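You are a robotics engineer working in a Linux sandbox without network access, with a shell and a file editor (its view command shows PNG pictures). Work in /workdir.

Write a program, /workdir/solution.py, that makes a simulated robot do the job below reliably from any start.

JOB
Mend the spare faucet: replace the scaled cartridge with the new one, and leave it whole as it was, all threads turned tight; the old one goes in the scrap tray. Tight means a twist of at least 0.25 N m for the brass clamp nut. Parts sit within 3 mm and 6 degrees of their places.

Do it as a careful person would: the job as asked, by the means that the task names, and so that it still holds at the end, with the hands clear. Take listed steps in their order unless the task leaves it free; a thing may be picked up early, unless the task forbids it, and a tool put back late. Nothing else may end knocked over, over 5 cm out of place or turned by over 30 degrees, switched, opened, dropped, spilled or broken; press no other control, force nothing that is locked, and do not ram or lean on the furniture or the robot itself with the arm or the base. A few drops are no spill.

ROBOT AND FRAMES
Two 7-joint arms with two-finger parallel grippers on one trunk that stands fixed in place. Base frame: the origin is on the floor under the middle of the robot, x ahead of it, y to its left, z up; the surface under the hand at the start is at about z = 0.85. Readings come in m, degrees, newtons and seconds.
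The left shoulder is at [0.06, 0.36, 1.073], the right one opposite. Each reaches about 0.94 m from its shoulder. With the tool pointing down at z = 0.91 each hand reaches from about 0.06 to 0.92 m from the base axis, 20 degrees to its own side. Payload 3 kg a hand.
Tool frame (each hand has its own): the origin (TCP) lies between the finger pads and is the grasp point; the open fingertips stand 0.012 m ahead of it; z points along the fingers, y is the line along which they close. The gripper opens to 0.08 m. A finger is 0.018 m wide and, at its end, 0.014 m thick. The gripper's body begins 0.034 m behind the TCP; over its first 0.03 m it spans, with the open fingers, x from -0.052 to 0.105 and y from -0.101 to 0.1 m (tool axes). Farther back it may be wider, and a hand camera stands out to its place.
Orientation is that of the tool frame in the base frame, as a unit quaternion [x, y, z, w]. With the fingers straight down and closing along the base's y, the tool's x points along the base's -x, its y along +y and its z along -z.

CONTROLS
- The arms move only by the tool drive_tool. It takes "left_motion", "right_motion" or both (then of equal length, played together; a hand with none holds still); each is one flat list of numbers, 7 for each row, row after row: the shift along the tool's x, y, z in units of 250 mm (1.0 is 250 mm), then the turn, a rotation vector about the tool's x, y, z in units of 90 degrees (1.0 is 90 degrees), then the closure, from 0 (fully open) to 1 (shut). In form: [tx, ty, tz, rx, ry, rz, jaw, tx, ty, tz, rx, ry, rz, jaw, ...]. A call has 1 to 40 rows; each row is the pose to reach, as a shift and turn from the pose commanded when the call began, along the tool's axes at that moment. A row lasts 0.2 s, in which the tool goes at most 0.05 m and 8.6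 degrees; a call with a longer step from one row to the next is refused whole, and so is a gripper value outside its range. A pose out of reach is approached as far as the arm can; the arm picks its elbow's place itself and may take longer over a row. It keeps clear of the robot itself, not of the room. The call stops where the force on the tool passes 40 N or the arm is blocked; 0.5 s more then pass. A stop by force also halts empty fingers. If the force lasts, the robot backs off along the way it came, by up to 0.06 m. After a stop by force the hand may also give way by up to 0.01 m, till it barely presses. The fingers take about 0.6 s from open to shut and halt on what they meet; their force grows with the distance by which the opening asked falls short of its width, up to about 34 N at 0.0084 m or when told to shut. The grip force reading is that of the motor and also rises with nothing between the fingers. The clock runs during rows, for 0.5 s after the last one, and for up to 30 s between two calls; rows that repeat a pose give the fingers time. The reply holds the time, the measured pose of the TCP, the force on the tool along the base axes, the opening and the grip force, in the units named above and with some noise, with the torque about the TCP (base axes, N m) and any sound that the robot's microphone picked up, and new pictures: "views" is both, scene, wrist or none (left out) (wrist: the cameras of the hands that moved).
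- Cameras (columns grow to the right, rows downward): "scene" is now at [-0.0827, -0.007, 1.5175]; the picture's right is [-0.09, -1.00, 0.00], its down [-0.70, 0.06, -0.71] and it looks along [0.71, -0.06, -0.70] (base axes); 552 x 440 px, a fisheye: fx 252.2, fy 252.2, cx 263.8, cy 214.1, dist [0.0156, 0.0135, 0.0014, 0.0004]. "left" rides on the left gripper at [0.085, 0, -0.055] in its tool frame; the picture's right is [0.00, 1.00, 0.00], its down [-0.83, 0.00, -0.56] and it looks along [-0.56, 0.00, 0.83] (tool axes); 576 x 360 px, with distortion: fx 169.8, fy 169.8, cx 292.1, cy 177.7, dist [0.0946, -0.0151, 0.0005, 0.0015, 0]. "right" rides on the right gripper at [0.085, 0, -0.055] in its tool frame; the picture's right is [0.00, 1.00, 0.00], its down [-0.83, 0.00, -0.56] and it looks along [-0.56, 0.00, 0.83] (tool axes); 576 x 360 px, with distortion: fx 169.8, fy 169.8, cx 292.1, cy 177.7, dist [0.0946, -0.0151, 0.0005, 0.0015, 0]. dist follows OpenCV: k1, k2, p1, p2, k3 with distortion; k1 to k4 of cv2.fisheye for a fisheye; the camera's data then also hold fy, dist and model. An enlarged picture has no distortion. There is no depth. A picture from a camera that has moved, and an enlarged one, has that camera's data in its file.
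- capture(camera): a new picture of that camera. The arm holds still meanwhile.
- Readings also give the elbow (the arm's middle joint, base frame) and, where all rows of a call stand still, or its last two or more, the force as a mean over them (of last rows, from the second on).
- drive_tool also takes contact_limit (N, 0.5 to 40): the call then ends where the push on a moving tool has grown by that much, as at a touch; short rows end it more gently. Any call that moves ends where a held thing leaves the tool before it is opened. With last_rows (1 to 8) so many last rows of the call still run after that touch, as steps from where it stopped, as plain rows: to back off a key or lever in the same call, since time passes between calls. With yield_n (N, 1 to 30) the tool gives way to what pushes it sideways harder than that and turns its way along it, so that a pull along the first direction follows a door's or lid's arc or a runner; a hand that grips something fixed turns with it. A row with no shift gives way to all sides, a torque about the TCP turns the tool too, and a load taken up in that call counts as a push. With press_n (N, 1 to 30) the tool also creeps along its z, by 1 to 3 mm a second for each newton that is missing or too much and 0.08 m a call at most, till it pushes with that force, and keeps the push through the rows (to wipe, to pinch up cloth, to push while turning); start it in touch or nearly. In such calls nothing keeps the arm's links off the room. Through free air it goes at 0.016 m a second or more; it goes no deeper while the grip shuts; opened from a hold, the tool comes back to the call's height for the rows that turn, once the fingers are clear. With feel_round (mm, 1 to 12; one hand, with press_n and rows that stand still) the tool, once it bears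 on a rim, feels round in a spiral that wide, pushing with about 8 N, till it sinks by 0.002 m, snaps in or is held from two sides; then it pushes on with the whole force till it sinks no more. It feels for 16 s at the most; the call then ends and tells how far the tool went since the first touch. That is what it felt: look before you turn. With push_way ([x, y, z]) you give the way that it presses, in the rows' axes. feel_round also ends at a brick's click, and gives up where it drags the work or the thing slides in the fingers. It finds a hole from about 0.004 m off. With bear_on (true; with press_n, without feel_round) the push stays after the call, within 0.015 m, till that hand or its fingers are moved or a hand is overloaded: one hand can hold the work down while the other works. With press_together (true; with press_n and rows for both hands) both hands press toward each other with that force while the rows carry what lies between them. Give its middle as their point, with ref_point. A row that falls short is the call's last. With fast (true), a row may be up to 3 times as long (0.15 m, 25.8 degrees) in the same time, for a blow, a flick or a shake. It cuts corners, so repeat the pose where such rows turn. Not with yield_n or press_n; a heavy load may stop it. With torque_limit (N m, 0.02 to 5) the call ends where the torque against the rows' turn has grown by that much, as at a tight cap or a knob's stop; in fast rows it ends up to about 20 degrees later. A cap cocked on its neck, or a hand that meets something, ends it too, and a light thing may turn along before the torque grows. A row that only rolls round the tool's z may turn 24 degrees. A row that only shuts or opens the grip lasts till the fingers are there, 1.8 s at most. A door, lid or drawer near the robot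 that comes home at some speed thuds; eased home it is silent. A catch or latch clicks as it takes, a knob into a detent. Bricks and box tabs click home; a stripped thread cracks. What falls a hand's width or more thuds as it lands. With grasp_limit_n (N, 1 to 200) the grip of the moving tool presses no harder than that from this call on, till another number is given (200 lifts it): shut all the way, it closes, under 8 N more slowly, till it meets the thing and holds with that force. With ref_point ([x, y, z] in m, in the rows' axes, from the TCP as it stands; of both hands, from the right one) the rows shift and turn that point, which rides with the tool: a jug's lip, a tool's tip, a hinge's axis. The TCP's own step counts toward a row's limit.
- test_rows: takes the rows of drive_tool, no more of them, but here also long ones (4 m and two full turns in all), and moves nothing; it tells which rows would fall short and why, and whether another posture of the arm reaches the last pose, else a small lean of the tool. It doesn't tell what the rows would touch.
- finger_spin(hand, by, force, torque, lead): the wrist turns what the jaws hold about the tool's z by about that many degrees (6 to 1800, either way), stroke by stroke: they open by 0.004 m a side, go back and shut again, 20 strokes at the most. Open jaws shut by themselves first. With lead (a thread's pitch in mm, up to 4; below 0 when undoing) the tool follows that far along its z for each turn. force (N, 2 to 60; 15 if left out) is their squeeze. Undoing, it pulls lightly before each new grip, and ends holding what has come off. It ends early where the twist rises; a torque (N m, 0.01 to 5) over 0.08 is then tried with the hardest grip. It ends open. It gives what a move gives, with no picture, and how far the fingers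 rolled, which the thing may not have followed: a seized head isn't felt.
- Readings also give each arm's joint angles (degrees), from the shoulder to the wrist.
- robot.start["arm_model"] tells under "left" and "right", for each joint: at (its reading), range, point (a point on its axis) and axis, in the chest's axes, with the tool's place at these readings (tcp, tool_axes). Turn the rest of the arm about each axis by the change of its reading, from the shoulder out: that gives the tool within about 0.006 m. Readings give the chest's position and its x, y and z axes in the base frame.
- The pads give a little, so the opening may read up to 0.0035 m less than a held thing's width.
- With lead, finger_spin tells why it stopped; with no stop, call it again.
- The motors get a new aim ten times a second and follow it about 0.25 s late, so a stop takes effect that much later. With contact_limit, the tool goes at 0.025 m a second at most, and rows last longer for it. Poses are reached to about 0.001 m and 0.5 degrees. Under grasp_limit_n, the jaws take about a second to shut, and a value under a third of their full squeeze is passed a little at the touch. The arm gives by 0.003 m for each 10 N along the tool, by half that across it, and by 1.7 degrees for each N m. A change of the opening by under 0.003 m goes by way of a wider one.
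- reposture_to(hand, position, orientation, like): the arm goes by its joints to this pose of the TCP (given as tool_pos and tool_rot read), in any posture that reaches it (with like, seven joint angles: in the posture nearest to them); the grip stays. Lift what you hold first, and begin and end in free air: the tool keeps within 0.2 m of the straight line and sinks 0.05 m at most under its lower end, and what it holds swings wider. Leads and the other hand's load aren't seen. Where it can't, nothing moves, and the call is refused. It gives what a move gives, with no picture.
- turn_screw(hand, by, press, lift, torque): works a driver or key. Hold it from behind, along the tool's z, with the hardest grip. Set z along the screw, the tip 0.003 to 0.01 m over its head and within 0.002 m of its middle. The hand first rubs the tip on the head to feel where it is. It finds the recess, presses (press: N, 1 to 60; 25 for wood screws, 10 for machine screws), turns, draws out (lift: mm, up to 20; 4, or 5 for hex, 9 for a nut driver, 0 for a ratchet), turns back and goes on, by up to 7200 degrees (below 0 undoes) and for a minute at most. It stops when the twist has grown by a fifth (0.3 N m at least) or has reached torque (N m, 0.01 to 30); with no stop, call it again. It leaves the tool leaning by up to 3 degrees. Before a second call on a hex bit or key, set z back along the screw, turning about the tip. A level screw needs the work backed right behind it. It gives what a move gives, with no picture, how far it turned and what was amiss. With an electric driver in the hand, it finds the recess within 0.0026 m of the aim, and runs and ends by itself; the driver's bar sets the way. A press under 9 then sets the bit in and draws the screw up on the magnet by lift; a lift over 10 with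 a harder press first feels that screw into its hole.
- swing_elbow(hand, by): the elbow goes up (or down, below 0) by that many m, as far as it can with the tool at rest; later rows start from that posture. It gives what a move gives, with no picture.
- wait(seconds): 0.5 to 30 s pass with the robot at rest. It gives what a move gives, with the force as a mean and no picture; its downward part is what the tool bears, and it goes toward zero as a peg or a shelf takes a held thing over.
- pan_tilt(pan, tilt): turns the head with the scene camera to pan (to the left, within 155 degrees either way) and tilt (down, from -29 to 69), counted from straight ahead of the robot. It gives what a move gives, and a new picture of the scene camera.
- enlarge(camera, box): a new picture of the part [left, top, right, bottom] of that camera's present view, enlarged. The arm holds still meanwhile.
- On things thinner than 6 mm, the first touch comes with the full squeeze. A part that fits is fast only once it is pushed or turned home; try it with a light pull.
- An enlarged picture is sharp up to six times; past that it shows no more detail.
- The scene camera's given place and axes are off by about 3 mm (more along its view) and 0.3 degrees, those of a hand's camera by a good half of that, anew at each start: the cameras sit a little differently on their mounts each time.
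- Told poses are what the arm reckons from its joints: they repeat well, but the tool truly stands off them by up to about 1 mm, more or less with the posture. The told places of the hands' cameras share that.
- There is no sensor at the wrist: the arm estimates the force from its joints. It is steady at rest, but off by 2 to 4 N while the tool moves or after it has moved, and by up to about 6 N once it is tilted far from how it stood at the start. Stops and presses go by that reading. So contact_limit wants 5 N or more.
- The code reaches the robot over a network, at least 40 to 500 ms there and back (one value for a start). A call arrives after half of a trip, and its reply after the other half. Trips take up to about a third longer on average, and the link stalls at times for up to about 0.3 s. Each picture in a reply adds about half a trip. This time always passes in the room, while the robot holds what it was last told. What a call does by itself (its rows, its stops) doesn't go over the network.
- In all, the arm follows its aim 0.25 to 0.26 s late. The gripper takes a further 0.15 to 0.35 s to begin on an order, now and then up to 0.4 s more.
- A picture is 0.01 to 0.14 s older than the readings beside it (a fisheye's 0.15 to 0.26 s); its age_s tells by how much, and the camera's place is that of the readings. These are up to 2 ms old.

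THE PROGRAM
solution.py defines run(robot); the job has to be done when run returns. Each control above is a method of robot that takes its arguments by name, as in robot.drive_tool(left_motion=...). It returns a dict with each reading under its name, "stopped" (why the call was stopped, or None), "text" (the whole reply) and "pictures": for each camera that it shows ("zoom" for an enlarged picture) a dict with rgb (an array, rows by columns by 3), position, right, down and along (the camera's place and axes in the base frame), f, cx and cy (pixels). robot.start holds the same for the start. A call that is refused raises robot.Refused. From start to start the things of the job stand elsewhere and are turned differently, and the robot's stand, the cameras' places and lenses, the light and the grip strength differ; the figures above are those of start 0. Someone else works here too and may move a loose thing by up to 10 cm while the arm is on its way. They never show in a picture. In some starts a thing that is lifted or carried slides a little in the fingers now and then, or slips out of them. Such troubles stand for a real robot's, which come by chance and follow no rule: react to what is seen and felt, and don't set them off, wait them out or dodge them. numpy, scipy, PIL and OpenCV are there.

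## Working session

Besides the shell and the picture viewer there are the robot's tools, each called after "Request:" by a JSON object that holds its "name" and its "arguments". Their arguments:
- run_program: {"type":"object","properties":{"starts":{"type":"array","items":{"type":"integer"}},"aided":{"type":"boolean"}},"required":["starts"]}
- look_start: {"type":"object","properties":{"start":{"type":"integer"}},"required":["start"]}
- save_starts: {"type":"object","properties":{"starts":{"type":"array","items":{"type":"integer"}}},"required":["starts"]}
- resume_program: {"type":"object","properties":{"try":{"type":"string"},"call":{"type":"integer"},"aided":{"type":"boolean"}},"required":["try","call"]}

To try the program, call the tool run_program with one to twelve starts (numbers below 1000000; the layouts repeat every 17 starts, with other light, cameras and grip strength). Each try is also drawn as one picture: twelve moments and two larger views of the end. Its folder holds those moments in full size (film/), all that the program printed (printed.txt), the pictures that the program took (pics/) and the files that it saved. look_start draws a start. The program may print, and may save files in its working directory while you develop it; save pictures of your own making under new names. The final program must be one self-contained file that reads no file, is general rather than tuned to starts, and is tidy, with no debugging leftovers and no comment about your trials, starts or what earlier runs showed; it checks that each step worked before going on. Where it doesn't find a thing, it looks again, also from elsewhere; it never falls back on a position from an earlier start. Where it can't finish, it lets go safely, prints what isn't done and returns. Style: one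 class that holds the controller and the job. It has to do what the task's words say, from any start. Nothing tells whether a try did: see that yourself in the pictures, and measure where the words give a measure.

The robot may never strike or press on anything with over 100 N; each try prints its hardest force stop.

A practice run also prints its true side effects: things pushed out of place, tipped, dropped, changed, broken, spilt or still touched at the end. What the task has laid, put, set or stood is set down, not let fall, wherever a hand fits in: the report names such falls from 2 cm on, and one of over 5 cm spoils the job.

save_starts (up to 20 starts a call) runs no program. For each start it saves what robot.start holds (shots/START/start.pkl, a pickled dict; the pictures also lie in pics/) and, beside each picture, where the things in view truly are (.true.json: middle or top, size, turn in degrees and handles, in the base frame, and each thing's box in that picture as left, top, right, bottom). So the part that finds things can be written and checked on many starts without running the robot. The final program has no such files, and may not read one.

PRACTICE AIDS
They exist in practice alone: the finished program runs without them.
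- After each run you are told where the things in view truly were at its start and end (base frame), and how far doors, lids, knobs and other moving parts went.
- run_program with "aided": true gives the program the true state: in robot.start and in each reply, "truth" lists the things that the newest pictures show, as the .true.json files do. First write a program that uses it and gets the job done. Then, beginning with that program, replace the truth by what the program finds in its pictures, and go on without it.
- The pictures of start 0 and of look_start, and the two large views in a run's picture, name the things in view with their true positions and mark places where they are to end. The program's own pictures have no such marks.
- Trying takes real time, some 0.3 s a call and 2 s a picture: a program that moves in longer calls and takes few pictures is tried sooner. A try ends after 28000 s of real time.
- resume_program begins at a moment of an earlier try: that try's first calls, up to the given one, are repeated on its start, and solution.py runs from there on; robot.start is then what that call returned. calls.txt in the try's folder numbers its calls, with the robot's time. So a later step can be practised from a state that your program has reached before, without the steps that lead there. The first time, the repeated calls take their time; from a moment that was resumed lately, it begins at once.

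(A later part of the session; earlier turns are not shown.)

```bash
cd /workdir; ls; wc -l src/*.py
```

```text
exp
pics
runs
shots
solution.py
src
start0
tools
v
  178 src/a_head.py
  303 src/b_vision.py
  855 src/c_class.py
   71 src/dev.py
   32 src/v0.py
 1439 total
```

```bash
cd /workdir; cat src/a_head.py
```

```text
"""Replace the cartridge of the spare faucet.

Lever, cover and clamp nut come off and are set down on bare counter, the scaled
cartridge goes into the scrap tray, and the faucet is built up again round the new one.
Things are located by fitting the edges of their shapes to enlarged pictures.
A pose is a pair (rotation matrix, position in m); a part's origin is the middle of its foot.
"""
from collections import namedtuple
from itertools import product
from operator import itemgetter
from types import SimpleNamespace as Record

import cv2
import numpy as np
from scipy.spatial.transform import Rotation

Grip = namedtuple("Grip", "point width squeeze tip rise cost", defaults=(None, None, 0, 0))

COUNTER = 0.85
AHEAD, LEFT, UP = np.eye(3)
FINGERS_DOWN = np.diag([-1.0, 1.0, -1.0])
SIDE = {"left": 1, "right": -1}
OTHER = {"left": "right", "right": "left"}

LEVER, COVER, NUT, OLD, NEW = "lever", "chrome cover", "clamp nut", "scaled cartridge", "new cartridge"
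BODY, TRAY = "faucet body", "scrap tray"
PLAIN, BRASS, BLUE, RED = range(4)

# Shapes in mm. drums: (radius, foot, top, colour); rings: (radius, height, weight);
# bars: (middle, half size, rise in degrees, bevel, weight).
CARTRIDGE_RINGS = [(3.95, 60, 1.5), (4.9, 58.5, 0.5), (4.8, 35.5, 1), (12.3, 35.3, 1), (12.2, 0.5, 1)]
SHAPES = {
    BODY: dict(drums=[(29, 25, 28, PLAIN), (24.4, 28, 106.8, PLAIN), (16.45, 107, 113.4, BRASS)],
               rings=[(28.1, 30, 0.2), (24.4, 106.9, 1), (16.5, 107.5, 0.5), (16.45, 113.45, 0.5),
                      (15.35, 115.3, 1), (13.9, 115.3, 1), (12.9, 114.2, 1)],
               bars=[((30, 0, 12), (110, 70, 11.8), 0, 0, 0.2), ((88, 0, 80), (66, 10.5, 10.5), 14, 0, 0)]),
    OLD: dict(drums=[(12.4, 0, 35.3, PLAIN), (4.9, 35.5, 58.5, BRASS)], rings=CARTRIDGE_RINGS),
    NEW: dict(drums=[(12.4, 0, 35.3, BLUE), (4.9, 35.5, 58.5, BRASS)], rings=CARTRIDGE_RINGS),
    NUT: dict(drums=[(20.5, 0, 28.5, BRASS)],
              rings=[(6.8, 29.2, 1.5), (20.47, 28.5, 1), (20.7, 11.8, 0.3), (20.5, 0.7, 1), (17, 0, 1)]),
    COVER: dict(drums=[(24.4, 0, 30.7, PLAIN), (19.8, 30.7, 35.1, PLAIN)],
                rings=[(6.9, 35.2, 1.5), (19.85, 35.2, 1), (24.37, 30.7, 1), (24.35, 0.35, 0.5), (21.5, 0, 1)]),
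    LEVER: dict(drums=[(17.85, 0, 22, PLAIN), (13.9, 22, 26, PLAIN)],
                rings=[(13.9, 26.15, 1.5), (17.87, 22.1, 1.5), (17.8, 0.4, 0.7), (5.2, 0, 1.5)],
                bars=[((47, 0, 22.9), (32.5, 9, 4.4), 9, 2, 0.3)]),
    TRAY: dict(bars=[((0, y, 15), (75, 1.5, 15), 0, 0, 0) for y in (-53.5, 53.5)]
               + [((x, 0, 15), (1.5, 55, 15), 0, 0, 0) for x in (-73.5, 73.5)]),
}

# home: height of the mounted part's foot over the counter; entry: how far over that it first meets the faucet;
# hold: height of the usual grasp point over its foot; colour: what gives it away from afar.
PARTS = {
    LEVER: Record(home=0.1423, entry=0.015, width=0.0357, hold=0.0155, colour=PLAIN, middle=AHEAD * 0.025 + UP * 0.016),
    COVER: Record(home=0.1071, entry=0.031, width=0.0488, hold=0.021, colour=PLAIN, middle=UP * 0.018),
    NUT: Record(home=0.108, entry=0.025, width=0.041, hold=0.018, colour=BRASS, middle=UP * 0.015),
    OLD: Record(home=0.097, entry=0.019, width=0.0248, hold=0.0325, colour=BRASS, middle=UP * 0.028),
    NEW: Record(home=0.097, entry=0.019, width=0.0248, hold=0.0325, colour=BLUE, middle=UP * 0.028),
}

# Other grips, for a part that lies where the usual one does not fit. squeeze: the only direction in which the
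# fingers can close, if there is just one; tip: what should point up when it is set down; rise: extra height.
CARTRIDGE_GRIPS = [Grip(UP * 0.049, 0.0097, tip=UP, cost=100), Grip(UP * 0.03, 0.06, squeeze=UP, cost=220)]
SPARE_GRIPS = {
    LEVER: [Grip((0.063, 0, 0.0254), 0.0088, squeeze=(-0.156, 0, 0.988), tip=AHEAD, cost=100),
            Grip((0.055, 0, 0.0242), 0.018, squeeze=LEFT, cost=220), Grip(UP * 0.013, 0.026, squeeze=UP, cost=220)],
    COVER: [Grip(UP * 0.0176, 0.0352, squeeze=UP, rise=0.018, cost=220)],
    NUT: [Grip(UP * 0.0146, 0.029, squeeze=UP, rise=0.014, cost=220)],
    OLD: CARTRIDGE_GRIPS,
    NEW: CARTRIDGE_GRIPS,
}

CELL = 0.004
GRID = np.dstack(np.meshgrid(np.arange(0.2, 1.0, CELL), np.arange(-0.5, 0.7, CELL), [COUNTER], indexing="ij"))
WORK_BAND = (GRID[..., 0] > 0.52) & (GRID[..., 0] < 0.8)
DIRECTIONS = 12
CONVINCING = 0.5
ANY_WAY = (0.006, 0.006, 0.008, 10, 10, 10)

WIDEST = 0.08
THREAD_PITCH = 0.0015
THREAD_LENGTH = 0.0045
TIGHT = 0.25
WRIST_GIVE = 1.7
STANDOFF = 0.07
HEADROOM = 0.065
REST = {"left": (0.45, 0.45, 1.22), "right": (0.47, -0.43, 1.22)}
LOOKOUTS = [(0.55, 0.08, 1.2), (0.6, 0.38, 1.2), (0.45, -0.12, 1.2)]


def turn(axis, degrees):
    return Rotation.from_rotvec(np.multiply(axis, degrees), degrees=True).as_matrix()


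def rotation_vector(rotation):
    return Rotation.from_matrix(rotation).as_rotvec(degrees=True)


def length(vectors):
    return np.linalg.norm(vectors, axis=-1)


def unit(vectors):
    return vectors / (length(vectors)[..., None] + 1e-12)


def heading(vector):
    return np.degrees(np.arctan2(vector[1], vector[0]))


def lean(vector):
    """Angle between a unit vector and the upward direction."""
    return np.degrees(np.arccos(np.clip(vector[2], -1, 1)))


def wrap(degrees):
    return (degrees + 180) % 360 - 180


def chain(outer, inner):
    return outer[0] @ inner[0], outer[1] + outer[0] @ inner[1]


def invert(pose):
    return pose[0].T, -pose[0].T @ pose[1]


def raised(pose, height):
    return pose[0], pose[1] + UP * height


def outward(pose, points):
    return points @ pose[0].T + pose[1]


def inward(pose, points):
    return (points - pose[1]) @ pose[0]


def circle(count):
    angles = np.arange(count) * 2 * np.pi / count
    return np.c_[np.cos(angles), np.sin(angles), np.zeros(count)]


def camera_pose(picture):
    return np.array([picture[key] for key in ("right", "down", "along")]).T, np.array(picture["position"], float)


def righting(vector, short=0):
    """The smallest rotation that brings a unit vector upright, or to within so many degrees of that."""
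    return turn(unit(np.cross(vector, UP) + 1e-9 * AHEAD), max(lean(vector) - short, 0))


def pointing_down(yaw, tilt=0):
    """Tool orientation whose camera looks toward yaw; a tilt above zero lowers the camera's side."""
    return turn(UP, yaw) @ turn(LEFT, -tilt) @ FINGERS_DOWN


def swing_and_yaw(rotation):
    """A tool orientation as the lean of its fingers (a rotation vector) and its yaw."""
    upright = righting(-rotation[:, 2])
    return rotation_vector(upright.T), heading(-(upright @ rotation)[:, 0])


def withdrawn(tool, distance):
    return tool[0], tool[1] - distance * tool[0][:, 2]


def lattice(*spans):
    """Points that fill a box given by its spans in mm."""
    axes = [np.linspace(low, high, int(np.ceil(abs(high - low) / 15)) + 1) for low, high in spans]
    return np.array(list(product(*axes))) / 1000


FINGER = np.vstack([lattice((-9, 9), (0, 14), (-12, 12)), lattice((-12, 12), (12, 27), (-34, -22))])
HAND = np.vstack([lattice((-14, 14), (-93, 93), (-34, -34)), lattice((-20, 20), (-100, 100), (-60, -45)),
                  lattice((-52, -30), (-17, 17), (-75, -45)), lattice((75, 95), (-17, 17), (-48, -48)),
                  lattice((60, 105), (-17, 17), (-75, -60)), lattice((-22, 22), (-100, 100), (-100, -100))])
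```

```bash
cd /workdir; cat src/b_vision.py
```

```text
def build_shape(*names):
    """Solids, edge samples and colour samples of one part, or of the body with parts mounted on it."""
    drums, bars, edges, paint = [], [], [], []
    for name in names:
        foot = PARTS[name].home * 1000 if BODY in names and name != BODY else 0
        for radius, low, high, colour in SHAPES[name].get("drums", []):
            drums.append(np.array([radius, foot + low, foot + high]) / 1000)
            bands = [(radius, z) for z in np.arange(high - 3, low + 6, -7)]
            bands += [(0.75 * radius, high), (0.92 * radius, low)] * (name != BODY)
            paint += [[*(r * way + UP * (foot + z)), colour] for r, z in bands for way in circle(int(r))]
        for radius, height, weight in SHAPES[name].get("rings", []):
            edges += [[*(radius * way + UP * (foot + height)), *np.cross(UP, way), weight]
                      for way in circle(int(3 * radius) + 6)]
        for middle, half, rise, bevel, weight in SHAPES[name].get("bars", []):
            pose = turn(LEFT, -rise), np.add(middle, UP * foot)
            bars.append(((pose[0], pose[1] / 1000), (np.array(half) - bevel / 2) / 1000))
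            for along, first, second in product(range(3 * (weight > 0)), (-1, 1), (-1, 1)):
                way, one, two = np.roll(np.eye(3), -along, axis=0)
                for inset in [first * one, second * two][:1 + (bevel > 0)]:
                    corner = (first * one + second * two) * half - bevel * inset
                    edges += [[*outward(pose, corner + way * t), *(pose[0] @ way), 3 * weight]
                              for t in np.arange(3 - half[along], half[along] - 2, 6)]
    edges, paint = np.reshape(edges, (-1, 7)), np.reshape(paint, (-1, 4))
    return Record(drums=drums, bars=bars, points=edges[:, :3] / 1000, tangents=edges[:, 3:6], weights=edges[:, 6],
                  spots=paint[:, :3] / 1000, colours=paint[:, 3].astype(int))


def distance_to(shape, pose, points):
    """Distance of points from a shape, below zero inside it."""
    local = inward(pose, points)
    across = length(local[..., :2])
    excesses = [np.stack([across - radius, abs(local[..., 2] - (low + high) / 2) - (high - low) / 2], -1)
                for radius, low, high in shape.drums]
    excesses += [abs(inward(frame, local)) - half for frame, half in shape.bars]
    return np.min([length(np.maximum(e, 0)) + np.minimum(e.max(-1), 0) for e in excesses], axis=0)


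def log_colours(picture):
    return cv2.GaussianBlur(np.log(picture["rgb"].astype(np.float32) + 20), (0, 0), 1.1)


def colour_cast(picture):
    logs = log_colours(picture)[picture["rgb"].min(2) > 50]
    return np.median(logs - logs.mean(1, keepdims=True), axis=0)


def make_view(picture, eye, cast, screens=()):
    """A picture with its camera, its gradients in units of its grain, and the colour class of each pixel."""
    red, green, blue = cv2.split(log_colours(picture) - cast)
    tones = np.dstack([(red + green + blue) / 3, 0.7 * (red - blue)])
    slopes = np.dstack([cv2.Sobel(tones, cv2.CV_32F, 1, 0), cv2.Sobel(tones, cv2.CV_32F, 0, 1)]) / 8
    colours = np.select([(red - green > 0.4) & (green - blue < 0.3), (red - blue > 0.33) & (green - blue > 0.2),
                         (blue - red > 0.3) & (blue - green > 0.19)], [RED, BRASS, BLUE], PLAIN)
    return Record(tones=tones, slopes=slopes / max(np.median(length(slopes)), 0.003), colours=colours.astype(np.uint8),
                  eye=eye, axes=np.array([picture[key] for key in ("right", "down", "along")]), focal=picture["f"],
                  centre=np.array([picture["cx"], picture["cy"]]), screens=list(screens), maps={})


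def project(view, points):
    seen = (points - view.eye) @ view.axes.T
    return view.centre + view.focal * seen[..., :2] / np.maximum(seen[..., 2:], 1e-3)


def sample(image, pixels, mode=cv2.INTER_LINEAR):
    if not pixels.size:
        return np.zeros(pixels.shape[:-1] + image.shape[2:])
    return cv2.remap(image, pixels.astype(np.float32), None, mode)


def behind_bar(frame, half, points, eye):
    start = inward(frame, points)
    ray = inward(frame, eye) - start + 1e-12
    near, far = (-half - start) / ray, (half - start) / ray
    return np.maximum(np.minimum(near, far).max(-1), 0) < np.minimum(np.maximum(near, far).min(-1), 1)


def in_sight(view, points):
    """Which points lie in the picture and are not hidden by the shapes known to stand in the view."""
    pixels = project(view, points)
    seen = ((pixels > 3) & (pixels < np.array(view.colours.shape[::-1]) - 4)).all(-1)
    for shape, pose in view.screens:
        seen &= exposed(shape, inward(pose, points).reshape(-1, 3), inward(pose, view.eye)).reshape(seen.shape)
    return seen


def exposed(shape, points, eye, skin=3e-4):
    """Which points a shape does not hide from the eye, all in the shape's own frame."""
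    ray = eye - points + 1e-12
    nearest = -(points * ray)[:, :2].sum(1) / (ray[:, :2] ** 2).sum(1)
    hidden = np.zeros(len(points), bool)
    for radius, low, high in shape.drums:
        ends = (np.array([[low + skin], [high - skin]]) - points[:, 2]) / ray[:, 2]
        enter, leave = np.maximum(ends.min(0), 0), ends.max(0)
        closest = points + np.clip(nearest, enter, leave)[:, None] * ray
        hidden |= (leave > enter) & (length(closest[:, :2]) < radius - skin)
    for frame, half in shape.bars:
        hidden |= behind_bar(frame, half - skin, points, eye)
    return ~hidden


def outline(view, shape, pose):
    """Points, picture directions and weights of the edges that a shape turns toward a camera."""
    eye = inward(pose, view.eye)
    points, tangents, weights = [shape.points], [shape.tangents], [shape.weights]
    for (radius, low, high), side in product(shape.drums, (-1, 1)):
        if length(eye[:2]) > 1.2 * radius:
            angle = np.arctan2(eye[1], eye[0]) + side * np.arccos(radius / length(eye[:2]))
            heights = np.arange(low + 0.003, high - 0.002, 0.003)
            points.append(radius * np.array([np.cos(angle), np.sin(angle), 0]) + np.outer(heights, UP))
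            tangents.append(np.outer(np.ones(len(heights)), UP))
            weights.append(np.full(len(heights), length(unit(eye - UP * high)[:2])))
    points, tangents, weights = map(np.concatenate, (points, tangents, weights))
    keep = exposed(shape, points, eye)
    points, tangents = outward(pose, points[keep]), tangents[keep] @ pose[0].T
    return points, unit(project(view, points + 1e-4 * tangents) - project(view, points)), weights[keep]


def colour_match(view, shape, pose, shifts):
    """Share of a shape's surface that has the right colour, for each shift of its pose."""
    keep = exposed(shape, shape.spots, inward(pose, view.eye))
    spots = outward(pose, shape.spots[keep]) + shifts[:, None]
    seen = in_sight(view, spots) if len(shifts) == 1 else np.ones(spots.shape[:2], bool)
    right = sample(view.colours, project(view, spots), cv2.INTER_NEAREST) == shape.colours[keep]
    return (right & seen).sum(1) / np.maximum(seen.sum(1), 1)


def find_edges(view, shape, pose, reach):
    """For each visible edge sample: its point, normal, weight, and the gap to and strength of the picture's edge."""
    points, along, weights = outline(view, shape, pose)
    seen = in_sight(view, points)
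    across = along[:, ::-1] * [-1, 1]
    steps = np.arange(-reach - 0.5, reach + 0.6, 0.5)
    track = project(view, points)[:, None] + steps[:, None] * across[:, None]
    slopes = sum(sample(view.slopes, track + k * along[:, None]) for k in (-2.5, 0, 2.5)) / 3
    rise, skew = (length(slopes[..., :2] * way[:, None, :1] + slopes[..., 2:] * way[:, None, 1:])
                  for way in (across, along))
    before, here, after = rise[:, :-2], rise[:, 1:-1], rise[:, 2:]
    clean = np.maximum(here - 2 * skew[:, 1:-1], 0) ** 2 * ((here > before) & (here >= after))
    strength = clean / (clean + 2)
    gaps = steps[1:-1] + np.clip(0.25 * (before - after) / np.minimum(before - 2 * here + after, -1e-6), -0.5, 0.5)
    best = np.arange(len(points)), np.argmax(strength * np.exp(-(steps[1:-1] / reach) ** 2), axis=1)
    return points, across, weights * seen, gaps[best], strength[best]


def agreement(views, shape, pose):
    """How well the pictures bear out a shape at a pose, from 0 to 1."""
    marks = []
    for view in views:
        points, _, weights, _, strength = find_edges(view, shape, pose, 1.5)
        colour = colour_match(view, shape, pose, np.zeros((1, 3)))[0]
        marks.append(weights @ strength / max(weights.sum(), 0.35 * len(points), 20) * min(1, colour / 0.6) ** 2)
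    return float(np.mean(marks))


def refine(views, shape, pose, spread, frame=np.eye(3), reaches=(8, 6, 4, 3, 2, 2)):
    """Pull a pose onto the pictures' edges. spread: how far it may shift (m) and turn (degrees) in frame's axes."""
    scale = np.kron(np.eye(2), frame) * np.r_[spread[:3], np.radians(spread[3:])]
    moved = np.zeros(6)
    for reach in reaches:
        rows, gaps, trust = [], [], []
        for view in views:
            points, across, weights, gap, strength = find_edges(view, shape, pose, reach)
            seen = (points - view.eye) @ view.axes.T
            pull = view.focal / seen[:, 2:] * np.c_[across, -(across * seen[:, :2]).sum(1) / seen[:, 2]] @ view.axes
            rows.append(np.c_[pull, np.cross(points - pose[1], pull)] @ scale)
            gaps.append(gap)
            trust.append(weights * strength)
        rows, gaps, trust = map(np.concatenate, (rows, gaps, trust))
        step = np.zeros(6)
        for _ in range(4):
            weighted = rows.T * trust / (1 + ((gaps - rows @ step) / (0.35 * reach)) ** 2) ** 2 / reach ** 2
            step = np.linalg.solve(weighted @ rows + np.eye(6), weighted @ gaps - moved)
        moved += step
        step = scale @ step
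        pose = Rotation.from_rotvec(step[3:]).as_matrix() @ pose[0], pose[1] + step[:3]
    return pose


def direction_maps(view, slack):
    """For each edge direction, how strongly such an edge passes within slack pixels."""
    gx, gy = view.slopes[..., :2], view.slopes[..., 2:]
    cosine, sine = (gy * gy - gx * gx).sum(2), -2 * (gx * gy).sum(2)
    cosine, sine = (cv2.GaussianBlur(layer, (0, 0), 1) for layer in (cosine, sine))
    energy = np.hypot(cosine, sine) + 1e-6
    disc = cv2.getStructuringElement(cv2.MORPH_ELLIPSE, (2 * slack + 1,) * 2)
    maps = np.array([cv2.dilate(np.maximum((cosine * c + sine * s) / energy, 0) ** 6 * energy / (energy + 6), disc)
                     for c, s, _ in circle(DIRECTIONS).astype(np.float32)])
    maps = np.array([cv2.GaussianBlur(layer, (0, 0), 0.5 * slack) for layer in maps - 0.7 * maps.mean(0)])
    maps[:, [0, -1]] = maps[:, :, [0, -1]] = 0
    return maps


def search(views, shape, poses, radius, spread, frame=np.eye(3), pitch=0.002, tries=6):
    """Best (agreement, pose) of a shape near any of the poses, shifted in the plane of frame's first two axes."""
    steps = np.arange(-int(radius / pitch), int(radius / pitch) + 1) * pitch
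    shifts = np.array([(x, y, 0) for x in steps for y in steps if np.hypot(x, y) <= radius + 1e-6]) @ frame.T
    marks = np.zeros((len(poses), len(shifts)))
    for view in views:
        middle = outward(poses[0], np.median(shape.points, axis=0))
        slack = max(1, round(0.4 * pitch * view.focal / length(middle - view.eye)))
        if slack not in view.maps:
            view.maps[slack] = direction_maps(view, slack)
        maps = view.maps[slack]
        for mark, pose in zip(marks, poses):
            points, along, weights = outline(view, shape, pose)
            layers = np.round(heading(along.T) * DIRECTIONS / 180).astype(int) % DIRECTIONS
            pixels = (project(view, points + shifts[:, None]) + 0.5).astype(int)
            hits = maps[layers, pixels[..., 1].clip(0, maps.shape[1] - 1), pixels[..., 0].clip(0, maps.shape[2] - 1)]
            mark += hits @ weights / max(weights.sum(), 20) + 0.4 * colour_match(view, shape, pose, shifts)
    found = []
    for _ in range(tries):
        which, where = np.unravel_index(marks.argmax(), marks.shape)
        marks[which, length(shifts - shifts[where]) < 1.5 * pitch] = -np.inf
        pose = refine(views, shape, (poses[which][0], poses[which][1] + shifts[where]), spread, frame)
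        found.append((agreement(views, shape, pose), pose))
    return max(found, key=itemgetter(0))


def seen_from_above(view, image, height=0.0):
    """An image of the view laid out on the grid at a height over the counter, and which cells it shows."""
    points = GRID + UP * height
    return sample(image.astype(np.float32), project(view, points)), in_sight(view, points)


def on_grid(layer, points):
    cells = np.round((points[..., :2] - GRID[0, 0, :2]) / CELL).astype(int)
    return layer[cells[..., 0].clip(0, layer.shape[0] - 1), cells[..., 1].clip(0, layer.shape[1] - 1)]


def room_within(mask):
    """Distance of each cell of a mask from its border."""
    return cv2.distanceTransform(np.pad(mask, 1).astype(np.uint8), cv2.DIST_L2, 5)[1:-1, 1:-1] * CELL


def peaks(layer, least, apart, count):
    """Grid points of the highest separate maxima of a layer."""
    layer, found = layer.copy(), []
    while len(found) < count and layer.max() > least:
        found.append(GRID[np.unravel_index(layer.argmax(), layer.shape)])
        layer[length(GRID - found[-1]) < apart] = -np.inf
    return found


def dark_slabs(view):
    """Middles and headings of dark rectangles of the size of the faucet's stand on the counter, likeliest first."""
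    light, shown = seen_from_above(view, np.where(view.colours == RED, 9, view.tones[..., 0]), 0.012)
    darkness = shown * np.clip((np.percentile(light[shown], 75) - light - 0.2) / 0.4, 0, 1)
    bare = bare_counter(view).astype(np.float32)
    half = np.array(SHAPES[BODY]["bars"][0][1][:2]) / 1000
    offsets = GRID[:85, :85] - GRID[42, 42]
    headings, marks = np.arange(0, 180, 5), []
    for yaw in headings:
        outside = (abs(offsets @ turn(UP, yaw))[..., :2] - half).max(-1)
        inner, outer = (outside > -0.04) & (outside < 0.006), (outside > 0.012) & (outside < 0.04)
        marks.append(cv2.filter2D(darkness, -1, inner / inner.sum() - 0.5 * outer / outer.sum())
                     + np.minimum(cv2.filter2D(bare, -1, outer / outer.sum()) - 0.4, 0))
    return [(spot, headings[on_grid(np.argmax(marks, 0), spot)]) for spot in peaks(np.max(marks, 0), 0.45, 0.15, 2)]


def red_tray(view, height):
    """Pose of the largest red patch, if it has the tray's size."""
    red, shown = seen_from_above(view, view.colours == RED, height)
    patches, _ = cv2.findContours(((red > 0.5) & shown).astype(np.uint8).T.copy(), cv2.RETR_EXTERNAL,
                                  cv2.CHAIN_APPROX_NONE)
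    if not patches:
        return None
    middle, sides, angle = cv2.minAreaRect(max(patches, key=cv2.contourArea))
    if not (0.095 < min(sides) * CELL < 0.165 and 0.135 < max(sides) * CELL < 0.185):
        return None
    return turn(UP, angle + 90 * (sides[1] > sides[0])), GRID[0, 0] + np.r_[middle, 0] * CELL


def surface_tones(view):
    """Which cells show a smooth surface, and each cell's lightness and warmth against the counter's."""
    tones, shown = seen_from_above(view, view.tones)
    tones[~shown] = np.median(tones[shown], axis=0)
    steps = length(np.dstack([cv2.Sobel(tones, cv2.CV_32F, 1, 0), cv2.Sobel(tones, cv2.CV_32F, 0, 1)])) / 8
    smooth = shown & (steps < 0.035)
    seeds = tones[smooth & WORK_BAND]
    tones -= np.median(seeds[seeds[:, 0] > np.percentile(seeds[:, 0], 75) - 0.3], axis=0)
    return smooth, tones[..., 0], cv2.blur(tones[..., 1], (3, 3))


def bare_counter(view):
    """Cells that show the counter's own surface."""
    smooth, light, warmth = surface_tones(view)
    alike = smooth & (abs(light) < 0.4) & (abs(warmth) < 0.045)
    _, labels = cv2.connectedComponents((room_within(alike) > 1.5 * CELL).astype(np.uint8), connectivity=4)
    counts = np.bincount(labels[WORK_BAND], minlength=labels.max() + 1)
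    return cv2.dilate(((counts[labels] > 100) & (labels > 0)).astype(np.uint8), np.ones((5, 5))) > 0


def paper_beyond(view, distance):
    """Cells covered by the leaflet: the largest cluster of light, warm paper farther off than the distance."""
    _, light, warmth = surface_tones(view)
    paper = room_within((light > -0.4) & (warmth > 0.08) & (warmth < 0.35) & (GRID[..., 0] > distance)) > 1.5 * CELL
    _, clusters = cv2.connectedComponents(cv2.dilate(paper.astype(np.uint8), np.ones((21, 21))))
    covered = np.zeros(paper.shape, np.uint8)
    if paper.any():
        sheet = paper & (clusters == np.bincount(clusters[paper]).argmax())
        cv2.fillConvexPoly(covered, cv2.convexHull(cv2.findNonZero(sheet.astype(np.uint8))), 1)
    return cv2.dilate(covered, np.ones((5, 5))) > 0
```

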